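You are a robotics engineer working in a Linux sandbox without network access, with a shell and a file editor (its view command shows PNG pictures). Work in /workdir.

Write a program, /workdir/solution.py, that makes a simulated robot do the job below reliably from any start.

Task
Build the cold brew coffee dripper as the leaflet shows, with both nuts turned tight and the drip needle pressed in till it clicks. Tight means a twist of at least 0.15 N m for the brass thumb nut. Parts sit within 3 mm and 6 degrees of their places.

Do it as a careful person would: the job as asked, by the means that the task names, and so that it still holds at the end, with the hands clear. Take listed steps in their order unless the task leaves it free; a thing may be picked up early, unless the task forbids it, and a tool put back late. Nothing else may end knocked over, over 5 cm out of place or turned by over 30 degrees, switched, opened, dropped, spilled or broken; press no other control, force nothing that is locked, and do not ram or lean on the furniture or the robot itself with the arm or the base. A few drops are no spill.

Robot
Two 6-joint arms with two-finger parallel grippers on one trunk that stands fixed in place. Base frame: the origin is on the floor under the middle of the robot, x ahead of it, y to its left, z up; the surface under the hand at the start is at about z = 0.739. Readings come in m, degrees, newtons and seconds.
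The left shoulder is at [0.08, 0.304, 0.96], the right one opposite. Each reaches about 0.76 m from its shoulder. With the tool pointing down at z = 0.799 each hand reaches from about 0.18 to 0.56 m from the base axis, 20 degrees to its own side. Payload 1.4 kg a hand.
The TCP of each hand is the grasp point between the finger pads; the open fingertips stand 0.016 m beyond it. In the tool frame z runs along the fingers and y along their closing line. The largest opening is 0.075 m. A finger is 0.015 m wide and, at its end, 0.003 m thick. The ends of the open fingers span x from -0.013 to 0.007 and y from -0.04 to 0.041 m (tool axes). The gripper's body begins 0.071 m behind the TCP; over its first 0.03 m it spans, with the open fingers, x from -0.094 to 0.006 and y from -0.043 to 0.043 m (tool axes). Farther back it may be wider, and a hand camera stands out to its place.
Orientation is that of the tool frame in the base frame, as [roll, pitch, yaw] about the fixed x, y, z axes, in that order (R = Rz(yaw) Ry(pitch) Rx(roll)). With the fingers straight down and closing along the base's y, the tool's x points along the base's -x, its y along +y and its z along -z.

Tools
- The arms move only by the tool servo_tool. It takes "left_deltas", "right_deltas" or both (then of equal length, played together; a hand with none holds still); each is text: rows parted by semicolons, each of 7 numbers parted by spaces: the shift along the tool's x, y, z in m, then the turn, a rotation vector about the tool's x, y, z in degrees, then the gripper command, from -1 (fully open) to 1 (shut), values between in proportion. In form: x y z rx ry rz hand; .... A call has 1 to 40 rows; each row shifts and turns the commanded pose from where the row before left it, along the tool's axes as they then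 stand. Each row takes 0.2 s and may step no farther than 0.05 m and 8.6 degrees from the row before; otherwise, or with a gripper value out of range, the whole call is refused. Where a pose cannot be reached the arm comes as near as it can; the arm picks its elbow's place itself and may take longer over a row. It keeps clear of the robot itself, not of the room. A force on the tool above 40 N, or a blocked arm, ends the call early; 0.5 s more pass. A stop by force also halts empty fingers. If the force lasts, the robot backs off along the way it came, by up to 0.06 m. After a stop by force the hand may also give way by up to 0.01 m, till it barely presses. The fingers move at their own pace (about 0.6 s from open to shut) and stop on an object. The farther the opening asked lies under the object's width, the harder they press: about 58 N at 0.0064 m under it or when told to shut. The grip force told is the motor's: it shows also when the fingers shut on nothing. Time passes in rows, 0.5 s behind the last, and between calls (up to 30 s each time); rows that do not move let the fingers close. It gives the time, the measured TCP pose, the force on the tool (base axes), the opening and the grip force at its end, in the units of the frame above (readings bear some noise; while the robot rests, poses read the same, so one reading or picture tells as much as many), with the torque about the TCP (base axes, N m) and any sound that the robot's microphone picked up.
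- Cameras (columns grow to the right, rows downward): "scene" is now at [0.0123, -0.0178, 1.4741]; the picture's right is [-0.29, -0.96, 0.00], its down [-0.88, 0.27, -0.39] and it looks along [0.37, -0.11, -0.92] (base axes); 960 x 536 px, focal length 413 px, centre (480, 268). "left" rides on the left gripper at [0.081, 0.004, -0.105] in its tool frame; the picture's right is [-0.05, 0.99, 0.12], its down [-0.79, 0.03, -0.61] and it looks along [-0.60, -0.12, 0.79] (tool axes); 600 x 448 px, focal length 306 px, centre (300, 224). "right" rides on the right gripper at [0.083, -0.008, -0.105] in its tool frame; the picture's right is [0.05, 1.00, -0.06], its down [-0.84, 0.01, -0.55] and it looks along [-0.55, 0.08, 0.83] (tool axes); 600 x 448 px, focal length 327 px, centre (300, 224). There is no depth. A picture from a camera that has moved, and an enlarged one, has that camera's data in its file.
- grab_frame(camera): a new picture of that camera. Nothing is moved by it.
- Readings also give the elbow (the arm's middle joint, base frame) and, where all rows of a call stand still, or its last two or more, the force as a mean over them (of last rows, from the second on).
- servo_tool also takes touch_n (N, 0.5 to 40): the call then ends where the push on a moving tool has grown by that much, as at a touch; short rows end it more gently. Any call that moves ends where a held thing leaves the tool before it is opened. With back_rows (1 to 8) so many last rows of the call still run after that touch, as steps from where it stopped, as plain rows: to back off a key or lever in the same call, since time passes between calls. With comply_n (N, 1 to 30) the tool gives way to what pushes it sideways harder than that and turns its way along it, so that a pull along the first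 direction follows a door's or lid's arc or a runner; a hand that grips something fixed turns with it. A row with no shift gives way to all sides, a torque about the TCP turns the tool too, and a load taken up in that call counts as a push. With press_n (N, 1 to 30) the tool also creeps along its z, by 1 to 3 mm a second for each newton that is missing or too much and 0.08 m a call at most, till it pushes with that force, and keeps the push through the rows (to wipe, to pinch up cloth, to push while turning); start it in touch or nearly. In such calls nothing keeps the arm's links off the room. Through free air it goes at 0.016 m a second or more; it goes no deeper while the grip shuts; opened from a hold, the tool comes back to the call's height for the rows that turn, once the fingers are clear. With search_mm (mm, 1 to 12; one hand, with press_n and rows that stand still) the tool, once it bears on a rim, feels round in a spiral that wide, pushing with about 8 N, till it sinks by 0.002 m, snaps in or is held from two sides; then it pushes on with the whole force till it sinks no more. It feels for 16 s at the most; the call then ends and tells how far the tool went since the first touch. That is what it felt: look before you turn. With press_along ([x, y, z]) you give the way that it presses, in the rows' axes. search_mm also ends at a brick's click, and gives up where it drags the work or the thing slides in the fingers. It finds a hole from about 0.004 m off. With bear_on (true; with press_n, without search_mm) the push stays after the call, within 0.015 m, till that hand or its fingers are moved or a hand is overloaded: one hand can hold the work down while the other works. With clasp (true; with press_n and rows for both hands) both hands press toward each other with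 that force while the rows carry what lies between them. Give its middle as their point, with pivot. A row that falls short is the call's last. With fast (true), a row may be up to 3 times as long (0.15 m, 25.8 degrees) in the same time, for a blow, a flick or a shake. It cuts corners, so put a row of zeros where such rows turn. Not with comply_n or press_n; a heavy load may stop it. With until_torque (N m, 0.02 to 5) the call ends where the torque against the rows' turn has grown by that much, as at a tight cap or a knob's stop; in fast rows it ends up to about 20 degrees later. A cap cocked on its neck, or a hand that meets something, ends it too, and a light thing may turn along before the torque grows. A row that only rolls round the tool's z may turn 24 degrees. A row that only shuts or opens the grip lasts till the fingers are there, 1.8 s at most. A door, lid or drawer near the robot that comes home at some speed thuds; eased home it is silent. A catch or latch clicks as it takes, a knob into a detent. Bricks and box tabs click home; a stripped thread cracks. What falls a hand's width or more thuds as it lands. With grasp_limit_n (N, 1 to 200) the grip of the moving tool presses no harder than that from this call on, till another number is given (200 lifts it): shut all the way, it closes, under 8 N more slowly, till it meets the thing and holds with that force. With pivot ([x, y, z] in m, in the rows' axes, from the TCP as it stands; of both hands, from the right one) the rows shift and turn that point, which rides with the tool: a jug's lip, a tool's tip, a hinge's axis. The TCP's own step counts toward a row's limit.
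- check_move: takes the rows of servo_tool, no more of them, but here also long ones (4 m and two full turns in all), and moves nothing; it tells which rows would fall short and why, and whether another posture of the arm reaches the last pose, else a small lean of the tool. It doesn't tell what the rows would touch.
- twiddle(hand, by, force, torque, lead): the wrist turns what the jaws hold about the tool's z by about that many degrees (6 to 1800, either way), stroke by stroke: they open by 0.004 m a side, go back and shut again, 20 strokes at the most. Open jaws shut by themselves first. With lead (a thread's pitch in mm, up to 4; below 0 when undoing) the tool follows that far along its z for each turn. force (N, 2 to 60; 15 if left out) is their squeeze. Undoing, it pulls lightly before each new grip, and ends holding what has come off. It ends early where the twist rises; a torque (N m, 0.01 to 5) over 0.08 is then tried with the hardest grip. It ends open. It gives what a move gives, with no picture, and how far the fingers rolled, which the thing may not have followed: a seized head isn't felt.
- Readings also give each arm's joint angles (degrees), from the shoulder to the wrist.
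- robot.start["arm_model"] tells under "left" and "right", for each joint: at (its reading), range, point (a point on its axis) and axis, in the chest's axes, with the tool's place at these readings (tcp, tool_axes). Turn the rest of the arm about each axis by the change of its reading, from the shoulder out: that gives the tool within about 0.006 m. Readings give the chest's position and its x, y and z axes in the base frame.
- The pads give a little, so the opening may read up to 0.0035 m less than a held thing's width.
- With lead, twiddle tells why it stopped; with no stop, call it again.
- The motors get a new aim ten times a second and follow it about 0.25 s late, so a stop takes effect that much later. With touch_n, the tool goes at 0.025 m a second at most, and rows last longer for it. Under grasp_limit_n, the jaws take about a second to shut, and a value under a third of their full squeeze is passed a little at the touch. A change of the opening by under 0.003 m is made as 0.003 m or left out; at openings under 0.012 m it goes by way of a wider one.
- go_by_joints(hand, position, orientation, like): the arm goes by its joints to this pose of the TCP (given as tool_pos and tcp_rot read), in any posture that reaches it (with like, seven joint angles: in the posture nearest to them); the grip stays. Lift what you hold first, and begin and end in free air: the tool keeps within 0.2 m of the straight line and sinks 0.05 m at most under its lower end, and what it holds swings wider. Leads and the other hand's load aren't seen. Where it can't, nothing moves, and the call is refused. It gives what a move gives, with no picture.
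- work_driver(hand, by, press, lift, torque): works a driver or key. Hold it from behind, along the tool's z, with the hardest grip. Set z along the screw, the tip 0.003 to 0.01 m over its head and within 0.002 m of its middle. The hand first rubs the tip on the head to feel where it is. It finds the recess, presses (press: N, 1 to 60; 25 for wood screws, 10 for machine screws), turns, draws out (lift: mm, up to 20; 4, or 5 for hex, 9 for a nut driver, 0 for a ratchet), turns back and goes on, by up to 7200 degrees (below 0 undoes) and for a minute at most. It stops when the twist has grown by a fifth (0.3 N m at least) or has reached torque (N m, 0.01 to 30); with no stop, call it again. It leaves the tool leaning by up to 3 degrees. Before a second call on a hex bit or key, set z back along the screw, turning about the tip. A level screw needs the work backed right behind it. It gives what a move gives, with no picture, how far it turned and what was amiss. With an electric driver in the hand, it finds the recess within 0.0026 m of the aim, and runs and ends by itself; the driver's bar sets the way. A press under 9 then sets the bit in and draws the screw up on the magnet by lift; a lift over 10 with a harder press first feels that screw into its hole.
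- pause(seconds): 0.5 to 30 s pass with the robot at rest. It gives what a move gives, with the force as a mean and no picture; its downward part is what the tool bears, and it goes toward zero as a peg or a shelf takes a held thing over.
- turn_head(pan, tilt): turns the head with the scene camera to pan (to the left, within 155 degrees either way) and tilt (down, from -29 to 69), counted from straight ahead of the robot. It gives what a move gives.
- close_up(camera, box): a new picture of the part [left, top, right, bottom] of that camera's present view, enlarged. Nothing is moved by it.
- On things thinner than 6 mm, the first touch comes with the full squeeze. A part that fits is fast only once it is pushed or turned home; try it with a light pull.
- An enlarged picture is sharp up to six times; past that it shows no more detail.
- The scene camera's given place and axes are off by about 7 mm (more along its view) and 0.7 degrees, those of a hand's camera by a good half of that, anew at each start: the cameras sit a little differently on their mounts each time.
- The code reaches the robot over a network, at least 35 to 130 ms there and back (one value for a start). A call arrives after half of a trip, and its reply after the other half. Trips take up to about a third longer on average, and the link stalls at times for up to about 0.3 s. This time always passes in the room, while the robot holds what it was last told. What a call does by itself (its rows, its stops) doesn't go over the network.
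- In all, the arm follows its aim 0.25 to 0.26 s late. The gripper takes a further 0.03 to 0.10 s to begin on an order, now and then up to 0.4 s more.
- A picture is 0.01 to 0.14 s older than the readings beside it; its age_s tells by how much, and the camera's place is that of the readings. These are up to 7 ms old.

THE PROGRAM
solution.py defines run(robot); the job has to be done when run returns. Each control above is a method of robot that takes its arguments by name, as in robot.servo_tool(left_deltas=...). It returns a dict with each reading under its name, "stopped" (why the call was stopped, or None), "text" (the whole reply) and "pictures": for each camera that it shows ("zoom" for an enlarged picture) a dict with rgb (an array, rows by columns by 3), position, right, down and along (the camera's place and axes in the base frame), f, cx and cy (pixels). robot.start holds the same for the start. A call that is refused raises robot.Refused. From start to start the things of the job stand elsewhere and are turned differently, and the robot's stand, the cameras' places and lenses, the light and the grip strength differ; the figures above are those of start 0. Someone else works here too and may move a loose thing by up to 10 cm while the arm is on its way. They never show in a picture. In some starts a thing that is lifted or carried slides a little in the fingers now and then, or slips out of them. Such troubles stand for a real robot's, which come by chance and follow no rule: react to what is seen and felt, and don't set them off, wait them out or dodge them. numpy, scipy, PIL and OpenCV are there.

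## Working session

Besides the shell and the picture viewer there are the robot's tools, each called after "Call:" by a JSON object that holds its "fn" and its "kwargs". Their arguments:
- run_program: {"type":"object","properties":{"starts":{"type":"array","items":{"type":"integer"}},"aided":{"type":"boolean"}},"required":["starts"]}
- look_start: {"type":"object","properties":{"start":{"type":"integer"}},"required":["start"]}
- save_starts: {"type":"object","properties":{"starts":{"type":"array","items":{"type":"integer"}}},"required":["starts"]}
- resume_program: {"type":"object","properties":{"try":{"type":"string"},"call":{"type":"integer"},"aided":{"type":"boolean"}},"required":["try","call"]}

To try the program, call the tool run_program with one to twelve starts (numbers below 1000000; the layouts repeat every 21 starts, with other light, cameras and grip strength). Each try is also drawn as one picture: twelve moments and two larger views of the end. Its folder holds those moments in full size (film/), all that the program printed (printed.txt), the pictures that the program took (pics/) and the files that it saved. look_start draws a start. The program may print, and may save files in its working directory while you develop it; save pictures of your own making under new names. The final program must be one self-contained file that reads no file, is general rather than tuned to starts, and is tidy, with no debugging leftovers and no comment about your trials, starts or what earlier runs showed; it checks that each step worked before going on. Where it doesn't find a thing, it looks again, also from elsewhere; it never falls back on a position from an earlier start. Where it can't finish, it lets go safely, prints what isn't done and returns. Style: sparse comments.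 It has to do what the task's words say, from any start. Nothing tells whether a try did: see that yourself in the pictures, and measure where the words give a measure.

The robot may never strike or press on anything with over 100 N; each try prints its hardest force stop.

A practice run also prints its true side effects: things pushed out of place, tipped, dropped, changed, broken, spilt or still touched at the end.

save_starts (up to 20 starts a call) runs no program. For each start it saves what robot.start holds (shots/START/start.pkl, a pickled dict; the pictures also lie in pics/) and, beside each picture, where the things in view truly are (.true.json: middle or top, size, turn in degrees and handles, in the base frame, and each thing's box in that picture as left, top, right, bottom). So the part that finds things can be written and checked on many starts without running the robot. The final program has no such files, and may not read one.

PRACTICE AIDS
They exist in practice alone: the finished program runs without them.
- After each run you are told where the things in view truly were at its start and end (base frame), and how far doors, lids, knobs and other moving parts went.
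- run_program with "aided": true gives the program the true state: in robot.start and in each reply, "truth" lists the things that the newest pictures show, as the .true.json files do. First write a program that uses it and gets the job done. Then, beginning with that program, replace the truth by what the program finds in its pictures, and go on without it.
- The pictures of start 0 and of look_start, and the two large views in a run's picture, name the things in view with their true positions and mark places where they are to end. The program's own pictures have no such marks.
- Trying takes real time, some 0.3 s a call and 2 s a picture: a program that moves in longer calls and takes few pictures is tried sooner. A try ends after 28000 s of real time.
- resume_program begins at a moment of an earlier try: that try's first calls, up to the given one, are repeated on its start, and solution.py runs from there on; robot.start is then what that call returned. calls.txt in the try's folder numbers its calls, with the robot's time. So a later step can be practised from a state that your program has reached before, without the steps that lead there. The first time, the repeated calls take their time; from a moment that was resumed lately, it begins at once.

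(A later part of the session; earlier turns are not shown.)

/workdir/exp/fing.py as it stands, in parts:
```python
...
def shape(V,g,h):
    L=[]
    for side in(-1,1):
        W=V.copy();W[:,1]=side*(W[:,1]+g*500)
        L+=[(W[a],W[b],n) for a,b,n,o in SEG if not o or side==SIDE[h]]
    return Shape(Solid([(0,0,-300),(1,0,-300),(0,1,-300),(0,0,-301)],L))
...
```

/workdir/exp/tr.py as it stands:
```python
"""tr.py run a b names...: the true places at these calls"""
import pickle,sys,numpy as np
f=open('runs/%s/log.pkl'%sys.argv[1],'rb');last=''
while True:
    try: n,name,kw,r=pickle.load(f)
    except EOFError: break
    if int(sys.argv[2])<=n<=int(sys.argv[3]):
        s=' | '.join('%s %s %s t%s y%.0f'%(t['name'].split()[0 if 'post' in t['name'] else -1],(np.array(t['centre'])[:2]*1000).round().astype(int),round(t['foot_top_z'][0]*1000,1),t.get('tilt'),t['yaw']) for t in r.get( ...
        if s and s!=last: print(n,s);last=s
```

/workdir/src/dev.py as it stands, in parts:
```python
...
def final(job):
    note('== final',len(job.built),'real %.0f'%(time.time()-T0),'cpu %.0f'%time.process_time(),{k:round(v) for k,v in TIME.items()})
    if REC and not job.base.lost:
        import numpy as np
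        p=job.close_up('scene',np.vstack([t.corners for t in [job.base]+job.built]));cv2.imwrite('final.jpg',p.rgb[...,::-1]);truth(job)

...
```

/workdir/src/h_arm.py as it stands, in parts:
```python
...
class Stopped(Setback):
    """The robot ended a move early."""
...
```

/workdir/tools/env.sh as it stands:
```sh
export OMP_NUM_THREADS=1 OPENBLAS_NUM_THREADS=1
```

Call:
{"fn": "run_program", "kwargs": {"starts": [465,468,469,470,475,478,481,480,482,462,472,476], "aided": true}}

```text
start 465: the program ran to its end; ended at 1072 s after 581 calls; force stops 0; side effects: none; picture: runs/051_start465/film.png
truly, at the start (base frame, m): dripper base middle [0.414, 0.225, 0.752], turned -99.0 degrees; long post middle [0.571, 0.521, 0.818], turned 96.0 degrees; short post middle [0.574, 0.478, 0.8], turned 180.0 degrees; long post middle [0.568, 0.564, 0.818], turned -167.0 degrees; short post middle [0.578, 0.435, 0.8], turned 84.0 degrees; dripper shelf middle [0.437, 0.076, 0.76], turned 154.0 degrees; dripper shelf middle [0.433, -0.058, 0.76], turned 0.0 degrees; cork cup middle [0.261, 0.57, 0.755], turned 171.0 degrees; coffee beaker middle [0.393, 0.367, 0.78], turned 24.0 degrees; beaker funnel middle [0.643, -0.036, 0.751], turned 33.0 degrees; amber grounds glass middle [0.452, 0.402, 0.769], turned 154.0 degrees; steel filter middle [0.582, 0.275, 0.763], turned -39.0 degrees; shower dish middle [0.339, 0.52, 0.748], turned 106.0 degrees; blue water flask middle [0.592, 0.18, 0.776], turned 140.0 degrees; flask lid middle [0.566, -0.245, 0.747], turned -30.0 degrees; brass thumb nut middle [0.28, -0.034, 0.748], turned -11.0 degrees
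truly, at the end (base frame, m): dripper base middle [0.414, 0.225, 0.752], turned -99.0 degrees; long post middle [0.404, 0.159, 0.825], turned 82.0 degrees; short post middle [0.574, 0.478, 0.8], turned 180.0 degrees; long post middle [0.424, 0.292, 0.825], turned 171.0 degrees; short post middle [0.578, 0.435, 0.8], turned 84.0 degrees; dripper shelf middle [0.414, 0.225, 0.88], turned 82.0 degrees; dripper shelf middle [0.433, -0.058, 0.76], turned 0.0 degrees; cork cup middle [0.414, 0.226, 0.766], turned 105.0 degrees; coffee beaker middle [0.414, 0.226, 0.795], turned 4.0 degrees; beaker funnel middle [0.415, 0.227, 0.838], turned 45.0 degrees; amber grounds glass middle [0.414, 0.226, 0.888], turned 18.0 degrees; steel filter middle [0.499, 0.209, 0.751], turned 62.0 degrees; shower dish middle [0.339, 0.52, 0.748], turned 106.0 degrees; blue water flask middle [0.592, 0.18, 0.776], turned 140.0 degrees; flask lid middle [0.566, -0.245, 0.747], turned -30.0 degrees; brass thumb nut middle [0.28, -0.034, 0.748], turned -11.0 degrees

start 468: the program ran to its end; ended at 705 s after 426 calls; force stops 0; side effects: none; picture: runs/051_start468/film.png
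truly, at the start (base frame, m): dripper base middle [0.502, 0.082, 0.761], turned 18.0 degrees; long post middle [0.589, 0.378, 0.836], turned -2.0 degrees; short post middle [0.586, 0.329, 0.815], turned -105.0 degrees; long post middle [0.593, 0.426, 0.836], turned 177.0 degrees; short post middle [0.582, 0.281, 0.815], turned 5.0 degrees; dripper shelf middle [0.447, -0.09, 0.763], turned -16.0 degrees; dripper shelf middle [0.435, -0.182, 0.768], turned -25.0 degrees; cork cup middle [0.271, 0.3, 0.764], turned -158.0 degrees; coffee beaker middle [0.41, 0.282, 0.792], turned 23.0 degrees; beaker funnel middle [0.196, -0.018, 0.76], turned 12.0 degrees; amber grounds glass middle [0.71, 0.478, 0.781], turned -52.0 degrees; steel filter middle [0.571, -0.125, 0.774], turned -152.0 degrees; shower dish middle [0.273, 0.444, 0.757], turned -29.0 degrees; blue water flask middle [0.365, 0.389, 0.788], turned 168.0 degrees; flask lid middle [0.316, 0.154, 0.756], turned 84.0 degrees; brass thumb nut middle [0.293, -0.044, 0.756], turned -75.0 degrees
truly, at the end (base frame, m): dripper base middle [0.502, 0.082, 0.761], turned 18.0 degrees; long post middle [0.429, 0.058, 0.843], turned -72.0 degrees; short post middle [0.586, 0.329, 0.815], turned -104.0 degrees; long post middle [0.574, 0.105, 0.843], turned 108.0 degrees; short post middle [0.582, 0.281, 0.815], turned 5.0 degrees; dripper shelf middle [0.502, 0.082, 0.906], turned 18.0 degrees; dripper shelf middle [0.435, -0.182, 0.768], turned -25.0 degrees; cork cup middle [0.501, 0.081, 0.777], turned -170.0 degrees; coffee beaker middle [0.5, 0.081, 0.809], turned -1.0 degrees; beaker funnel middle [0.5, 0.081, 0.858], turned 132.0 degrees; amber grounds glass middle [0.666, 0.449, 0.781], turned -80.0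 degrees; steel filter middle [0.571, -0.125, 0.774], turned -152.0 degrees; shower dish middle [0.273, 0.444, 0.757], turned -29.0 degrees; blue water flask middle [0.365, 0.389, 0.788], turned 168.0 degrees; flask lid middle [0.316, 0.154, 0.756], turned 84.0 degrees; brass thumb nut middle [0.293, -0.044, 0.756], turned -75.0 degrees

start 469: the program ran to its end; ended at 524 s after 313 calls; force stops 0; side effects: none; picture: runs/051_start469/film.png
truly, at the start (base frame, m): dripper base middle [0.503, 0.043, 0.753], turned 120.0 degrees; long post middle [0.596, 0.278, 0.821], turned -27.0 degrees; short post middle [0.595, 0.225, 0.802], turned -19.0 degrees; long post middle [0.611, 0.32, 0.821], turned -27.0 degrees; short post middle [0.568, 0.195, 0.802], turned 71.0 degrees; dripper shelf middle [0.521, -0.164, 0.761], turned -170.0 degrees; dripper shelf middle [0.507, -0.266, 0.761], turned 43.0 degrees; cork cup middle [0.427, 0.297, 0.756], turned 7.0 degrees; coffee beaker middle [0.371, 0.473, 0.782], turned -4.0 degrees; beaker funnel middle [0.407, 0.217, 0.752], turned 175.0 degrees; amber grounds glass middle [0.33, 0.128, 0.771], turned 165.0 degrees; steel filter middle [0.642, -0.108, 0.765], turned 42.0 degrees; shower dish middle [0.483, -0.384, 0.75], turned -148.0 degrees; blue water flask middle [0.255, 0.34, 0.778], turned 82.0 degrees; flask lid middle [0.604, 0.46, 0.749], turned -125.0 degrees; brass thumb nut middle [0.343, -0.007, 0.749], turned 37.0 degrees
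truly, at the end (base frame, m): dripper base middle [0.503, 0.043, 0.753], turned 120.0 degrees; long post middle [0.596, 0.278, 0.821], turned -27.0 degrees; short post middle [0.595, 0.225, 0.802], turned -19.0 degrees; long post middle [0.611, 0.32, 0.821], turned -27.0 degrees; short post middle [0.568, 0.195, 0.802], turned 71.0 degrees; dripper shelf middle [0.521, -0.164, 0.761], turned -170.0 degrees; dripper shelf middle [0.507, -0.266, 0.761], turned 43.0 degrees; cork cup middle [0.503, 0.043, 0.768], turned -38.0 degrees; coffee beaker middle [0.502, 0.043, 0.797], turned -86.0 degrees; beaker funnel middle [0.47, 0.155, 0.763], turned -177.0 degrees; amber grounds glass middle [0.33, 0.128, 0.771], turned 165.0 degrees; steel filter middle [0.642, -0.108, 0.765], turned 42.0 degrees; shower dish middle [0.483, -0.384, 0.75], turned -148.0 degrees; blue water flask middle [0.255, 0.34, 0.778], turned 82.0 degrees; flask lid middle [0.604, 0.46, 0.749], turned -125.0 degrees; brass thumb nut middle [0.343, -0.007, 0.749], turned 37.0 degrees

start 470: the program ran to its end; ended at 1293 s after 788 calls; force stops 0; side effects: none; picture: runs/051_start470/film.png
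truly, at the start (base frame, m): dripper base middle [0.345, 0.289, 0.757], turned 2.0 degrees; long post middle [0.565, 0.423, 0.833], turned -98.0 degrees; short post middle [0.566, 0.373, 0.812], turned -79.0 degrees; long post middle [0.565, 0.472, 0.833], turned -8.0 degrees; short post middle [0.566, 0.324, 0.812], turned -100.0 degrees; dripper shelf middle [0.332, 0.026, 0.758], turned 5.0 degrees; dripper shelf middle [0.334, -0.084, 0.764], turned -5.0 degrees; cork cup middle [0.566, 0.238, 0.761], turned 109.0 degrees; coffee beaker middle [0.529, 0.168, 0.789], turned -148.0 degrees; beaker funnel middle [0.495, 0.586, 0.756], turned -107.0 degrees; amber grounds glass middle [0.448, 0.46, 0.777], turned 2.0 degrees; steel filter middle [0.301, 0.396, 0.77], turned -53.0 degrees; shower dish middle [0.64, 0.589, 0.753], turned -153.0 degrees; flask lid middle [0.588, 0.053, 0.752], turned 135.0 degrees; brass thumb nut middle [0.512, -0.064, 0.752], turned -74.0 degrees; brass thumb nut middle [0.495, -0.327, 0.752], turned 89.0 degrees
truly, at the end (base frame, m): dripper base middle [0.345, 0.289, 0.757], turned 2.0 degrees; long post middle [0.268, 0.286, 0.84], turned -177.0 degrees; short post middle [0.268, 0.286, 0.958], turned -87.0 degrees; long post middle [0.422, 0.292, 0.84], turned 2.0 degrees; short post middle [0.422, 0.292, 0.958], turned -88.0 degrees; dripper shelf middle [0.344, 0.289, 0.99], turned 2.0 degrees; dripper shelf middle [0.345, 0.289, 0.904], turned 2.0 degrees; cork cup middle [0.345, 0.289, 0.773], turned 23.0 degrees; coffee beaker middle [0.346, 0.29, 0.806], turned 158.0 degrees; beaker funnel middle [0.346, 0.29, 0.855], turned -165.0 degrees; amber grounds glass middle [0.345, 0.289, 0.913], turned 120.0 degrees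; steel filter middle [0.345, 0.288, 0.91], turned 173.0 degrees; shower dish middle [0.345, 0.289, 0.95], turned 156.0 degrees; blue water flask middle [0.344, 0.288, 1.013], turned -22.0 degrees; flask lid middle [0.344, 0.288, 1.056], turned 159.0 degrees; brass thumb nut middle [0.268, 0.286, 1.01], turned -39.0 degrees
The dripper is built.

start 475: the program ran to its end; ended at 1309 s after 791 calls; force stops 0; side effects: none; picture: runs/051_start475/film.png
truly, at the start (base frame, m): dripper base middle [0.343, 0.011, 0.754], turned -166.0 degrees; long post middle [0.594, 0.275, 0.822], turned 70.0 degrees; short post middle [0.578, 0.234, 0.803], turned -100.0 degrees; long post middle [0.609, 0.316, 0.822], turned -102.0 degrees; short post middle [0.563, 0.193, 0.803], turned -107.0 degrees; dripper shelf middle [0.498, -0.173, 0.762], turned 18.0 degrees; dripper shelf middle [0.513, -0.275, 0.76], turned 0.0 degrees; cork cup middle [0.411, -0.341, 0.757], turned 167.0 degrees; coffee beaker middle [0.492, 0.483, 0.783], turned 6.0 degrees; beaker funnel middle [0.355, 0.3, 0.753], turned 179.0 degrees; amber grounds glass middle [0.689, 0.436, 0.772], turned 39.0 degrees; steel filter middle [0.314, 0.209, 0.766], turned 77.0 degrees; shower dish middle [0.64, -0.038, 0.75], turned 69.0 degrees; blue water flask middle [0.786, 0.307, 0.779], turned -76.0 degrees; flask lid middle [0.484, 0.39, 0.75], turned -108.0 degrees; brass thumb nut middle [0.537, 0.106, 0.75], turned -44.0 degrees
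truly, at the end (base frame, m): dripper base middle [0.343, 0.011, 0.754], turned -166.0 degrees; long post middle [0.41, 0.027, 0.828], turned 104.0 degrees; short post middle [0.276, -0.006, 0.933], turned -166.0 degrees; long post middle [0.276, -0.006, 0.828], turned -166.0 degrees; short post middle [0.41, 0.027, 0.933], turned -166.0 degrees; dripper shelf middle [0.343, 0.01, 0.885], turned 14.0 degrees; dripper shelf middle [0.343, 0.011, 0.962], turned 14.0 degrees; cork cup middle [0.342, 0.011, 0.769], turned -139.0 degrees; coffee beaker middle [0.342, 0.011, 0.798], turned -78.0 degrees; amber grounds glass middle [0.342, 0.011, 0.893], turned -19.0 degrees; shower dish middle [0.343, 0.011, 0.926], turned 106.0 degrees; blue water flask middle [0.907, 0.322, 0.771], turned -80.0 degrees; flask lid middle [0.485, 0.389, 0.75], turned -109.0 degrees; brass thumb nut middle [0.41, 0.027, 0.979], turned -62.0 degrees; brass thumb nut middle [0.276, -0.006, 0.979], turned -130.0 degrees; drip needle middle [0.627, 0.357, 0.794], turned 160.0 degrees

start 478: the program ran to its end; ended at 1198 s after 765 calls; force stops 0; side effects: none; picture: runs/051_start478/film.png
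truly, at the start (base frame, m): dripper base middle [0.405, -0.024, 0.748], turned 155.0 degrees; long post middle [0.609, 0.183, 0.82], turned -73.0 degrees; short post middle [0.62, 0.137, 0.8], turned 92.0 degrees; long post middle [0.598, 0.229, 0.82], turned 98.0 degrees; short post middle [0.63, 0.092, 0.8], turned 2.0 degrees; dripper shelf middle [0.548, -0.179, 0.757], turned -32.0 degrees; dripper shelf middle [0.529, -0.289, 0.757], turned 158.0 degrees; cork cup middle [0.781, 0.274, 0.751], turned 63.0 degrees; coffee beaker middle [0.342, 0.188, 0.778], turned 29.0 degrees; beaker funnel middle [0.605, -0.054, 0.747], turned -137.0 degrees; amber grounds glass middle [0.468, 0.299, 0.767], turned -154.0 degrees; steel filter middle [0.34, -0.151, 0.76], turned 123.0 degrees; shower dish middle [0.415, -0.38, 0.744], turned -81.0 degrees; blue water flask middle [0.291, 0.306, 0.774], turned 162.0 degrees; flask lid middle [0.486, 0.2, 0.743], turned -138.0 degrees; brass thumb nut middle [0.285, -0.33, 0.743], turned -97.0 degrees
truly, at the end (base frame, m): dripper base middle [0.405, -0.024, 0.748], turned 155.0 degrees; long post middle [0.339, 0.007, 0.827], turned 155.0 degrees; short post middle [0.471, -0.055, 0.938], turned 64.0 degrees; short post middle [0.339, 0.007, 0.938], turned -115.0 degrees; dripper shelf middle [0.405, -0.024, 0.969], turned -26.0 degrees; dripper shelf middle [0.406, -0.024, 0.887], turned 155.0 degrees; cork cup middle [0.405, -0.025, 0.763], turned -103.0 degrees; coffee beaker middle [0.405, -0.025, 0.794], turned 4.0 degrees; beaker funnel middle [0.406, -0.025, 0.841], turned -123.0 degrees; amber grounds glass middle [0.406, -0.024, 0.896], turned 163.0 degrees; steel filter middle [0.406, -0.024, 0.893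], turned 134.0 degrees; shower dish middle [0.405, -0.024, 0.931], turned -29.0 degrees; blue water flask middle [0.405, -0.023, 0.991], turned -52.0 degrees; flask lid middle [0.406, -0.023, 1.032], turned -172.0 degrees; brass thumb nut middle [0.471, -0.055, 0.988], turned -99.0 degrees; brass thumb nut middle [0.339, 0.007, 0.988], turned 19.0 degrees
The dripper is built.

start 481: the program ran to its end; ended at 952 s after 614 calls; force stops 0; side effects: none; picture: runs/051_start481/film.png
truly, at the start (base frame, m): dripper base middle [0.438, 0.12, 0.761], turned -100.0 degrees; long post middle [0.597, 0.384, 0.827], turned -3.0 degrees; short post middle [0.585, 0.348, 0.809], turned -88.0 degrees; long post middle [0.593, 0.427, 0.827], turned 104.0 degrees; short post middle [0.605, 0.299, 0.809], turned -95.0 degrees; dripper shelf middle [0.52, -0.058, 0.771], turned -17.0 degrees; dripper shelf middle [0.492, -0.158, 0.771], turned -158.0 degrees; cork cup middle [0.32, 0.188, 0.764], turned 74.0 degrees; coffee beaker middle [0.237, 0.333, 0.789], turned -140.0 degrees; beaker funnel middle [0.473, 0.268, 0.76], turned -87.0 degrees; amber grounds glass middle [0.377, -0.287, 0.779], turned -120.0 degrees; steel filter middle [0.632, 0.176, 0.772], turned -162.0 degrees; shower dish middle [0.303, 0.51, 0.758], turned 114.0 degrees; blue water flask middle [0.399, 0.448, 0.785], turned -12.0 degrees; flask lid middle [0.644, -0.07, 0.757], turned -18.0 degrees; brass thumb nut middle [0.578, 0.082, 0.757], turned 127.0 degrees
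truly, at the end (base frame, m): dripper base middle [0.438, 0.12, 0.761], turned -100.0 degrees; long post middle [0.449, 0.187, 0.833], turned -10.0 degrees; short post middle [0.427, 0.054, 0.935], turned -100.0 degrees; long post middle [0.427, 0.054, 0.833], turned 80.0 degrees; short post middle [0.449, 0.186, 0.935], turned -100.0 degrees; dripper shelf middle [0.438, 0.12, 0.889], turned 80.0 degrees; dripper shelf middle [0.438, 0.12, 0.963], turned -99.0 degrees; cork cup middle [0.437, 0.12, 0.775], turned 71.0 degrees; coffee beaker middle [0.437, 0.121, 0.804], turned 48.0 degrees; beaker funnel middle [0.436, 0.121, 0.847], turned -108.0 degrees; amber grounds glass middle [0.438, 0.12, 0.897], turned -73.0 degrees; steel filter middle [0.438, 0.119, 0.894], turned -161.0 degrees; shower dish middle [0.439, 0.12, 0.929], turned 31.0 degrees; blue water flask middle [0.438, 0.12, 0.983], turned -62.0 degrees; flask lid middle [0.438, 0.121, 1.021], turned -34.0 degrees; brass thumb nut middle [0.449, 0.186, 0.982], turned 163.0 degrees
The dripper is built.

start 480: the program ran to its end; ended at 591 s after 379 calls; force stops 0; side effects: none; picture: runs/051_start480/film.png
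truly, at the start (base frame, m): dripper base middle [0.533, 0.1, 0.755], turned -7.0 degrees; long post middle [0.593, 0.295, 0.821], turned 102.0 degrees; short post middle [0.596, 0.252, 0.802], turned 100.0 degrees; long post middle [0.59, 0.338, 0.821], turned 94.0 degrees; short post middle [0.599, 0.209, 0.802], turned -168.0 degrees; dripper shelf middle [0.457, -0.135, 0.763], turned -53.0 degrees; dripper shelf middle [0.372, -0.211, 0.763], turned 148.0 degrees; cork cup middle [0.356, 0.345, 0.757], turned 102.0 degrees; coffee beaker middle [0.501, 0.517, 0.782], turned 110.0 degrees; beaker funnel middle [0.282, -0.271, 0.753], turned -11.0 degrees; amber grounds glass middle [0.646, 0.458, 0.772], turned -5.0 degrees; steel filter middle [0.479, 0.37, 0.766], turned -120.0 degrees; shower dish middle [0.228, 0.134, 0.751], turned 17.0 degrees; blue water flask middle [0.529, -0.032, 0.778], turned 56.0 degrees; flask lid middle [0.572, -0.359, 0.75], turned -148.0 degrees; brass thumb nut middle [0.244, -0.051, 0.75], turned 58.0 degrees
truly, at the end (base frame, m): dripper base middle [0.533, 0.1, 0.755], turned -7.0 degrees; long post middle [0.6, 0.092, 0.827], turned 82.0 degrees; short post middle [0.596, 0.252, 0.802], turned 100.0 degrees; long post middle [0.537, 0.225, 0.753], turned -69.0 degrees; short post middle [0.604, 0.161, 0.776], turned -174.0 degrees; dripper shelf middle [0.457, -0.135, 0.763], turned -53.0 degrees; dripper shelf middle [0.372, -0.211, 0.763], turned 148.0 degrees; cork cup middle [0.534, 0.101, 0.769], turned 56.0 degrees; coffee beaker middle [0.535, 0.101, 0.797], turned -62.0 degrees; beaker funnel middle [0.536, 0.1, 0.84], turned 33.0 degrees; amber grounds glass middle [0.646, 0.458, 0.772], turned -5.0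 degrees; steel filter middle [0.479, 0.37, 0.766], turned -120.0 degrees; shower dish middle [0.228, 0.134, 0.751], turned 17.0 degrees; blue water flask middle [0.529, -0.032, 0.778], turned 56.0 degrees; flask lid middle [0.572, -0.359, 0.75], turned -148.0 degrees; brass thumb nut middle [0.244, -0.051, 0.75], turned 58.0 degrees

start 482: the program ran to its end; ended at 1183 s after 779 calls; force stops 0; side effects: none; picture: runs/051_start482/film.png
truly, at the start (base frame, m): dripper base middle [0.556, 0.071, 0.749], turned 104.0 degrees; long post middle [0.427, 0.317, 0.816], turned -81.0 degrees; short post middle [0.428, 0.273, 0.797], turned -10.0 degrees; long post middle [0.427, 0.36, 0.816], turned 90.0 degrees; short post middle [0.444, 0.225, 0.797], turned -94.0 degrees; dripper shelf middle [0.515, -0.138, 0.758], turned -42.0 degrees; dripper shelf middle [0.471, -0.264, 0.758], turned -38.0 degrees; cork cup middle [0.288, 0.517, 0.751], turned 50.0 degrees; coffee beaker middle [0.512, 0.518, 0.777], turned -84.0 degrees; beaker funnel middle [0.643, -0.267, 0.747], turned -166.0 degrees; amber grounds glass middle [0.25, 0.332, 0.766], turned 180.0 degrees; steel filter middle [0.375, -0.134, 0.76], turned -44.0 degrees; shower dish middle [0.558, -0.362, 0.745], turned 98.0 degrees; blue water flask middle [0.213, 0.132, 0.773], turned -68.0 degrees; flask lid middle [0.66, 0.471, 0.744], turned 19.0 degrees; brass thumb nut middle [0.277, 0.382, 0.744], turned -129.0 degrees
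truly, at the end (base frame, m): dripper base middle [0.556, 0.071, 0.749], turned 104.0 degrees; long post middle [0.573, 0.004, 0.822], turned -76.0 degrees; short post middle [0.539, 0.138, 0.927], turned 14.0 degrees; long post middle [0.539, 0.137, 0.822], turned 105.0 degrees; short post middle [0.573, 0.004, 0.927], turned -166.0 degrees; dripper shelf middle [0.556, 0.071, 0.879], turned -76.0 degrees; dripper shelf middle [0.557, 0.071, 0.955], turned -76.0 degrees; cork cup middle [0.556, 0.071, 0.763], turned 12.0 degrees; coffee beaker middle [0.557, 0.071, 0.792], turned -136.0 degrees; beaker funnel middle [0.557, 0.071, 0.836], turned -163.0 degrees; amber grounds glass middle [0.556, 0.071, 0.887], turned 99.0 degrees; steel filter middle [0.556, 0.071, 0.885], turned -13.0 degrees; shower dish middle [0.556, 0.071, 0.92], turned 145.0 degrees; blue water flask middle [0.557, 0.071, 0.976], turned -177.0 degrees; flask lid middle [0.557, 0.071, 1.014], turned -22.0 degrees; brass thumb nut middle [0.539, 0.138, 0.974], turned 116.0 degrees
The dripper is built.

start 462: the program ran to its end; ended at 265 s after 164 calls; force stops 0; side effects: ct long1 is still touched; picture: runs/051_start462/film.png
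truly, at the start (base frame, m): dripper base middle [0.34, -0.094, 0.751], turned 158.0 degrees; long post middle [0.594, 0.16, 0.817], turned 37.0 degrees; short post middle [0.621, 0.126, 0.799], turned -153.0 degrees; long post middle [0.568, 0.194, 0.817], turned 132.0 degrees; short post middle [0.647, 0.091, 0.799], turned -153.0 degrees; dripper shelf middle [0.404, -0.267, 0.759], turned 22.0 degrees; dripper shelf middle [0.417, -0.369, 0.759], turned 7.0 degrees; cork cup middle [0.363, 0.232, 0.754], turned 92.0 degrees; coffee beaker middle [0.513, -0.195, 0.778], turned -154.0 degrees; beaker funnel middle [0.596, -0.047, 0.749], turned 152.0 degrees; amber grounds glass middle [0.333, 0.144, 0.768], turned -126.0 degrees; steel filter middle [0.245, -0.319, 0.762], turned -57.0 degrees; shower dish middle [0.278, -0.606, 0.747], turned -30.0 degrees; blue water flask middle [0.511, -0.013, 0.775], turned -23.0 degrees; flask lid middle [0.289, 0.312, 0.746], turned 169.0 degrees; brass thumb nut middle [0.389, -0.533, 0.746], turned 91.0 degrees
truly, at the end (base frame, m): dripper base middle [0.34, -0.094, 0.751], turned 158.0 degrees; long post middle [0.594, 0.16, 0.817], turned 37.0 degrees; short post middle [0.621, 0.126, 0.799], turned -153.0 degrees; long post middle [0.52, 0.154, 0.822], turned 134.0 degrees; short post middle [0.647, 0.091, 0.799], turned -153.0 degrees; dripper shelf middle [0.404, -0.267, 0.759], turned 22.0 degrees; dripper shelf middle [0.417, -0.369, 0.759], turned 7.0 degrees; cork cup middle [0.34, -0.094, 0.765], turned 65.0 degrees; coffee beaker middle [0.34, -0.094, 0.793], turned -131.0 degrees; beaker funnel middle [0.34, -0.095, 0.836], turned 122.0 degrees; amber grounds glass middle [0.333, 0.144, 0.768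], turned -126.0 degrees; steel filter middle [0.245, -0.319, 0.762], turned -57.0 degrees; shower dish middle [0.278, -0.606, 0.747], turned -30.0 degrees; blue water flask middle [0.511, -0.013, 0.775], turned -23.0 degrees; flask lid middle [0.289, 0.312, 0.746], turned 169.0 degrees; brass thumb nut middle [0.389, -0.533, 0.746], turned 91.0 degrees

start 472: the program ran to its end; ended at 1071 s after 674 calls; force stops 0; side effects: none; picture: runs/051_start472/film.png
truly, at the start (base frame, m): dripper base middle [0.499, 0.187, 0.762], turned -100.0 degrees; long post middle [0.521, 0.414, 0.828], turned 0.0 degrees; short post middle [0.524, 0.371, 0.809], turned -75.0 degrees; long post middle [0.518, 0.456, 0.828], turned -94.0 degrees; short post middle [0.527, 0.328, 0.809], turned -89.0 degrees; dripper shelf middle [0.474, 0.042, 0.771], turned -155.0 degrees; dripper shelf middle [0.495, -0.088, 0.771], turned -12.0 degrees; cork cup middle [0.426, 0.514, 0.765], turned 32.0 degrees; coffee beaker middle [0.309, 0.403, 0.789], turned -149.0 degrees; beaker funnel middle [0.632, 0.194, 0.761], turned 25.0 degrees; amber grounds glass middle [0.332, 0.174, 0.779], turned 13.0 degrees; steel filter middle [0.744, -0.163, 0.773], turned -123.0 degrees; shower dish middle [0.55, 0.64, 0.758], turned -176.0 degrees; blue water flask middle [0.634, 0.295, 0.786], turned -126.0 degrees; flask lid middle [0.671, 0.0, 0.757], turned 40.0 degrees; brass thumb nut middle [0.659, -0.102, 0.757], turned -60.0 degrees
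truly, at the end (base frame, m): dripper base middle [0.499, 0.187, 0.762], turned -100.0 degrees; long post middle [0.511, 0.253, 0.834], turned -11.0 degrees; short post middle [0.488, 0.12, 0.936], turned -10.0 degrees; long post middle [0.487, 0.12, 0.834], turned 170.0 degrees; short post middle [0.511, 0.253, 0.936], turned -100.0 degrees; dripper shelf middle [0.499, 0.187, 0.889], turned 80.0 degrees; dripper shelf middle [0.5, 0.187, 0.964], turned -100.0 degrees; cork cup middle [0.499, 0.186, 0.776], turned -59.0 degrees; coffee beaker middle [0.5, 0.186, 0.804], turned 174.0 degrees; beaker funnel middle [0.499, 0.185, 0.847], turned -25.0 degrees; amber grounds glass middle [0.5, 0.187, 0.897], turned -49.0 degrees; steel filter middle [0.5, 0.187, 0.895], turned -53.0 degrees; shower dish middle [0.499, 0.186, 0.929], turned 129.0 degrees; blue water flask middle [0.5, 0.187, 0.984], turned -124.0 degrees; flask lid middle [0.5, 0.187, 1.022], turned 104.0 degrees; brass thumb nut middle [0.511, 0.253, 0.981], turned 13.0 degrees
The dripper is built.

start 476: the program ran to its end; ended at 390 s after 146 calls; force stops 0; side effects: none; picture: runs/051_start476/film.png
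truly, at the start (base frame, m): dripper base middle [0.251, 0.052, 0.75], turned 41.0 degrees; long post middle [0.57, 0.303, 0.822], turned 64.0 degrees; short post middle [0.553, 0.259, 0.802], turned -14.0 degrees; long post middle [0.587, 0.347, 0.822], turned 165.0 degrees; short post middle [0.537, 0.215, 0.802], turned 69.0 degrees; dripper shelf middle [0.459, -0.161, 0.751], turned -4.0 degrees; dripper shelf middle [0.47, -0.243, 0.757], turned -5.0 degrees; cork cup middle [0.289, 0.242, 0.753], turned -169.0 degrees; coffee beaker middle [0.771, 0.388, 0.78], turned -89.0 degrees; beaker funnel middle [0.475, 0.49, 0.749], turned -15.0 degrees; amber grounds glass middle [0.282, 0.389, 0.769], turned -111.0 degrees; steel filter middle [0.478, 0.313, 0.762], turned -23.0 degrees; shower dish middle [0.456, 0.123, 0.746], turned -169.0 degrees; blue water flask middle [0.293, -0.239, 0.776], turned -40.0 degrees; flask lid middle [0.401, -0.423, 0.745], turned 77.0 degrees; brass thumb nut middle [0.228, -0.177, 0.745], turned -85.0 degrees
truly, at the end (base frame, m): dripper base middle [0.251, 0.052, 0.75], turned 41.0 degrees; long post middle [0.57, 0.303, 0.822], turned 64.0 degrees; short post middle [0.553, 0.259, 0.802], turned -14.0 degrees; long post middle [0.587, 0.347, 0.822], turned 165.0 degrees; short post middle [0.537, 0.215, 0.802], turned 69.0 degrees; dripper shelf middle [0.459, -0.161, 0.751], turned -4.0 degrees; dripper shelf middle [0.47, -0.243, 0.757], turned -5.0 degrees; cork cup middle [0.251, 0.053, 0.765], turned -177.0 degrees; coffee beaker middle [0.696, 0.412, 0.763], turned -126.0 degrees; beaker funnel middle [0.475, 0.49, 0.749], turned -15.0 degrees; amber grounds glass middle [0.282, 0.389, 0.769], turned -111.0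 degrees; steel filter middle [0.478, 0.313, 0.762], turned -23.0 degrees; shower dish middle [0.456, 0.123, 0.746], turned -169.0 degrees; blue water flask middle [0.293, -0.239, 0.776], turned -40.0 degrees; flask lid middle [0.401, -0.423, 0.745], turned 77.0 degrees; brass thumb nut middle [0.228, -0.177, 0.745], turned -85.0 degrees
```

```bash
cd /workdir; cat > tools/sb.sh <<'EOF'
#!/bin/sh
# sb.sh NNN: the setbacks of each try
for d in runs/$1_*; do echo "== ${d#runs/} $(grep '== final' $d/say.txt | cut -c1-30)"; grep SETBACK $d/say.txt | grep -v "Stopped('dropped" | sed "s/SETBACK//;s/Setback//;s/(.the//;s/\/[0-9]*\/[0-9]* //;s/forced drop/DROP/;s/ \[.*//;s/is no longer where it was/gone/;s/has shifted in the fingers/shifted/;s/Astray//;s/[\"')(]//g" | cut -c1-44 | tr -s ' ' | tr '\n' '|'; echo; done
EOF
chmod +x tools/sb.sh; tools/sb.sh 051
```

```text
== 051_start462 163/265/360 == final 3 real 36
91 DROP funnel|140 DROP long|145 re is no way to put the long down|148 re is no way to put the long down|151 re is no way to put the long down|154 re is no way to put the long down|157 re is no way to put the long down|160 re is no way to put the long down|163 re is no way to put the long down|
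== 051_start465 580/1042/1455 == final 7 real 
63 DROP beaker|79 beaker has been moved|94 beaker has been moved|143 DROP funnel|275 shelf shifted|306 DROP amber|355 DROP filter|379 filter gone|409 filter isnt to be seen|460 filter isnt to be seen|531 filter isnt to be seen|560 filter is out of reach|570 filter is out of reach|580 filter is out of reach|
== 051_start468 425/705/1034 == final 6 real 1
91 DROP funnel|169 DROP long|185 long has been moved|253 amber has been moved|277 DROP amber|303 fingers missed the amber|327 fingers missed the amber|352 fingers missed the amber|376 fingers missed the amber|400 fingers missed the amber|425 fingers missed the amber|
== 051_start469 312/523/641 == final 2 real 64
64 DROP beaker|114 DROP funnel|145 funnel isnt to be seen|174 funnel isnt to be seen|203 funnel isnt to be seen|232 funnel isnt to be seen|261 funnel isnt to be seen|290 funnel isnt to be seen|312 funnel gone|
== 051_start470 787/1292/1846 == final 17 real
66 DROP beaker|136 DROP funnel|207 DROP long|236 long has been moved|321 DROP amber|345 amber shifted|376 DROP filter|536 DROP shelf|639 flask has been moved|662 DROP flask|750 DROP lid|
== 051_start472 673/1071/1624 == final 17 real
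164 DROP shelf|215 DROP amber|504 DROP needle|520 needle has been moved|535 needle gone|550 needle has been moved|634 lid gone|
== 051_start475 790/1306/1727 == final 14 real
67 DROP beaker|127 DROP funnel|172 DROP long|224 DROP long|287 shelf shifted|454 shelf has been moved|475 DROP shelf|548 DROP nut|596 DROP flask|627 flask isnt to be seen|656 flask isnt to be seen|683 flask isnt to be seen|712 flask isnt to be seen|739 flask isnt to be seen|762 flask gone|790 flask isnt to be seen|
== 051_start476 145/360/647 == final 1 real 64
63 DROP beaker|85 beaker is out of reach|95 beaker is out of reach|105 beaker is out of reach|115 beaker is out of reach|125 beaker is out of reach|135 beaker is out of reach|145 beaker is out of reach|
== 051_start478 764/1198/1753 == final 17 real
80 DROP beaker|158 DROP long|174 long has been moved|224 DROP long|358 DROP dish|426 DROP short|549 DROP flask|619 DROP needle|632 needle is out of reach|642 needle is out of reach|655 needle has been moved|721 DROP lid|
== 051_start480 378/591/826 == final 4 real 82
69 DROP beaker|214 DROP long|249 fingers missed the long|272 fingers missed the long|293 fingers missed the long|314 fingers missed the long|336 fingers missed the long|357 fingers missed the long|378 fingers missed the long|
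== 051_start481 613/952/1461 == final 17 real 
68 DROP beaker|210 shelf shifted|240 DROP amber|421 nut has been moved|523 DROP needle|539 needle has been moved|
== 051_start482 778/1183/1741 == final 17 real
214 Stoppedstopped in row 6 left hand: the h|243 amber has been moved|296 DROP filter|345 DROP dish|516 DROP shelf|533 shelf has been moved|561 shelf shifted|609 Stoppedstopped in row 5 right hand: the |653 Stoppedstopped in row 4 left hand: the h|
```

```bash
cd /workdir && . tools/env.sh; L(){ echo "=== $1"; awk -F/ -v a=$2 -v b=$3 '$1>=a && $1<=b' runs/051_start$1/say.txt | grep -v -e review -e truth -e sway -e checkpoint| cut -c1-200; }; L 462 136 146; L 468 276 328; L 480 213 272; python exp/tr.py 051_start468 270 330 amber; python exp/tr.py 051_start480 210 275 post | cut -c1-200; python exp/tr.py 051_start462 130 150 long
```

```text
=== 462
138/239/328     sight#37 rack 0.00 0.88/83 0.80/186 z2 0 d [0.18 -0.01 -0.48]
138/239/328   rack lifted -0.0864 -3.78 [4.43 7.08 -0.38 0.26 -0.23 0.14]
140/242/334 SETBACK forced drop long [0.52 0.15 0.91] 0.0099
142/244/336 SETBACK Stopped('dropped')
145/247/339 SETBACK Setback('there is no way to put the long down')
=== 468
277/388/572 SETBACK forced drop amber [0.7 0.39 0.89] 0
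279/390/573 SETBACK Stopped('dropped')
290/397/592 find amber 0.94 (0.69 1.00 0.79) [703. 440.] lying 0.77 (0.45 0.97 0.79) [703. 440.] lying 0.75 (0.43 0.98 0.77) [702. 436.] lying 0.71 (0.46 1.00 0.79) [702. 436.] lying
290/397/592 plan amber inf
290/397/593 plan amber inf
290/397/631 plan amber 7.14 left [12. 75. 33. 39. -4. -31.] lean 33.6 18.8 [0.21 0.18 0.96 0.37 -0.03 0.75]
293/432/655     sight#76 amber 0.97 0.73/700 0.67/508 z2 1 d [-0.39 0.56 -0.32]
297/436/660     sight#77 amber 0.93 0.69/634 0.66/462 z2 1 d [0.18 -0.12 -0.1 ]
298/439/663    settle [1.03 -0.66 0.71] 0.367 [0. 0. 0. 0. 0. 0.]
299/441/666    settle [0.86 -0.23 0.13] 0.124 [-0.02 -0.16 0.43 -0.13 0.05 -0.28]
300/442/668  gap 55.4 46.3 [0.47 0.12 0.73]
303/448/674 SETBACK Astray('the fingers missed the amber')
314/455/696 find amber 0.93 (0.69 1.00 0.82) [707. 436.] lying 0.93 (0.69 1.00 0.83) [691. 444.] lying 0.77 (0.45 0.98 0.84) [707. 436.] lying 0.73 (0.41 0.98 0.81) [702. 432.] lying
315/455/702     sight#78 shelf,long,long,funnel,cup,base 0.86 0.85/1139 z2 1 d [0.03 0.06 -0. ]
315/455/702 plan amber inf
315/455/702 plan amber inf
315/455/717 plan amber 7.97 left [12. 76. 32. 39. -2. -28.] lean 33.6 35 [0. 0. 1. 0.37 -0.03 0.75]
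318/484/734     sight#79 amber 0.97 0.74/732 0.66/515 z2 1 d [-0.45 0.61 -0.38]
322/488/740     sight#80 amber 0.93 0.69/646 0.65/394 z2 0 d [-0.1 -0.22 -0.27]
323/491/742    settle [0.63 0.91 -0.23] 0.159 [0. 0. 0. 0. 0. 0.]
324/492/744  gap 55.7 46.3 [0.62 1.04 0.88]
327/498/749 SETBACK Astray('the fingers missed the amber')
=== 480
214/334/483 SETBACK forced drop long [0.53 0.24 0.93] 0
216/335/484 SETBACK Stopped('dropped')
227/342/508 find long 1.08 (0.86 0.90 0.94) [532. 273.] lying 0.98 (0.76 0.99 0.93) [591. 153.] lying 0.90 (0.68 0.83 0.68) [535. 275.] lying 0.84 (0.62 0.92 0.94) [532. 273.] lying
227/342/508 plan long inf
227/342/510 plan long inf
227/342/510 plan long inf
227/342/510 plan long inf
227/342/524 drag long 115
230/378/550     sight#69 long 0.73 0.71 0.75/206 0.75/112 z2 3 d [-0.31 1. -0.6 ]
240/390/575 find long 1.19 (0.90 0.99 0.89) [501. 287.] lying 1.13 (0.91 0.99 0.89) [501. 287.] lying 1.12 (0.90 0.97 0.91) [505. 275.] lying 1.07 (0.86 0.97 0.90) [488. 282.] lying
240/390/579 find short 1.14 (0.94 0.89 0.87) [628. 141.] lying 1.13 (0.86 0.73 0.93) [614. 207.] lying 1.11 (0.91 0.75 0.93) [614. 207.] lying 1.08 (0.88 0.73 0.93) [599. 203.] lying
240/390/580 plan long inf
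240/390/581 plan long 7.86 left [-2. 48. 86. 39. -13. -62.] lean 15 15 [0.56 0.83 0. 0.29 0.22 0.75]
243/406/595     sight#70 long 0.76 0.75/239 0.80/203 z2 3 d [-0.4 0.07 -0.23]
245/411/599    settle [1.12 0.22 -0.76] 0.177 [0. 0. 0. 0. 0. 0.]
246/412/601  gap 19.7 11.2 [-0.43 0.7 1.11]
249/416/605 SETBACK Astray('the fingers missed the long')
260/424/621 find long 1.20 (0.90 0.98 0.90) [501. 287.] lying 1.13 (0.90 0.98 0.90) [505. 275.] lying 1.10 (0.87 0.98 0.90) [501. 287.] lying 1.07 (0.86 0.97 0.90) [488. 282.] lying
261/424/626     sight#71 base,long,funnel,cup 0.85 0.81/1254 z2 6 d [0.04 -0.06 0. ]
261/424/626 plan long inf
261/424/629 plan long 8.12 left [-2. 48. 86. 40. -13. -63.] lean 15 15 [0.56 0.83 0. 0.29 0.22 0.75]
264/437/637     sight#72 long 0.75 0.73/239 0.80/195 z2 2 d [-0.28 -0.22 -0.24]
266/441/640    settle [0.84 -1.11 1.61] 0.304 [0. 0. 0. 0. 0. 0.]
267/443/642    settle [-0.9 0.11 -2.73] 0.307 [-0. 0.13 -0.09 0.14 -0.03 -0.12]
268/445/643    settle [-0.71 0.25 0.53] 0.206 [-0.11 -0.1 -0.14 0.19 0.08 0.11]
269/446/645  gap 19.4 11.2 [0.19 -0.31 -0.93]
272/450/649 SETBACK Astray('the fingers missed the long')
270 glass [710 478] 747.0 t0 y-52
274 glass [710 481] 747.0 t0 y-52
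275 glass [707 480] 758.0 t1 y-52
276 glass [666 449] 731.0 t66 y-78
298 glass [665 449] 731.0 t66 y-78
299 glass [666 447] 731.0 t67 y-78
300 glass [667 449] 731.0 t67 y-78
303 glass [666 445] 731.0 t67 y-82
325 glass [666 446] 731.0 t67 y-82
327 glass [666 445] 731.0 t67 y-81
210 long [600  92] 755.0 t0 y82 | short [596 252] 760.0 t0 y100 | long [588 338] 769.0 t1 y94 | short [599 209] 760.0 t0 y-168
213 long [600  92] 755.0 t0 y82 | short [596 252] 760.0 t0 y100 | long [556 204] 741.0 t78 y89 | short [599 209] 760.0 t0 y-168
214 long [600  92] 755.0 t0 y82 | short [596 252] 760.0 t0 y100 | long [558 206] 741.0 t81 y40 | short [599 209] 760.0 t0 y-168
228 long [600  92] 755.0 t0 y82 | short [596 252] 760.0 t0 y100 | long [558 206] 741.0 t81 y40 | short [604 161] 760.0 t83 y-174
231 long [600  92] 755.0 t0 y82 | short [596 252] 760.0 t0 y100 | long [531 224] 742.0 t90 y-65 | short [604 161] 760.0 t83 y-174
246 long [600  92] 755.0 t0 y82 | short [596 252] 760.0 t0 y100 | long [532 224] 742.0 t90 y-16 | short [604 161] 760.0 t83 y-174
247 long [600  92] 755.0 t0 y82 | short [596 252] 760.0 t0 y100 | long [532 224] 742.0 t90 y-66 | short [604 161] 760.0 t83 y-174
269 long [600  92] 755.0 t0 y82 | short [596 252] 760.0 t0 y100 | long [532 224] 742.0 t90 y24 | short [604 161] 760.0 t83 y-174
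270 long [600  92] 755.0 t0 y82 | short [596 252] 760.0 t0 y100 | long [532 224] 742.0 t90 y-66 | short [604 161] 760.0 t83 y-174
130 long [594 160] 744.0 t0 y37 | long [568 194] 744.0 t0 y132
135 long [594 160] 744.0 t0 y37 | long [569 194] 744.0 t0 y131
136 long [594 160] 744.0 t0 y37 | long [570 193] 765.0 t0 y129
137 long [594 160] 744.0 t0 y37 | long [570 193] 765.0 t0 y128
139 long [594 160] 744.0 t0 y37 | long [528 160] 752.0 t19 y134
140 long [594 160] 744.0 t0 y37 | long [521 154] 750.0 t3 y134
141 long [594 160] 744.0 t0 y37 | long [520 154] 749.0 t3 y134
```

```bash
cd /workdir && . tools/env.sh; cat tools/ov.py; python - <<'EOF'
import cv2,numpy as np
R='runs/051_start'
fs=[R+'468/ov_077.jpg',R+'480/ov_070.jpg',R+'462/final.jpg',R+'465/final.jpg',R+'469/final.jpg']
ims=[cv2.imread(f) for f in fs];ims=[cv2.resize(i,None,fx=400/i.shape[0],fy=400/i.shape[0]) for i in ims]
rows=[ims[0],ims[1],np.hstack(ims[3:5])];W=max(r.shape[1] for r in rows)
cv2.imwrite('pics/m.png',np.vstack([np.pad(r,((0,0),(0,W-r.shape[1]),(0,0))) for r in rows]))
EOF
```

```text
import sys,cv2,numpy as np
d=sys.argv[1];I=[cv2.imread(f'/workdir/runs/{d}/ov_{int(n):03d}.jpg') for n in sys.argv[2:]]
W=max(i.shape[1] for i in I);cv2.imwrite('/workdir/pics/m.png',np.vstack([np.pad(i,((0,0),(0,W-i.shape[1]),(0,0))) for i in I]))
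```

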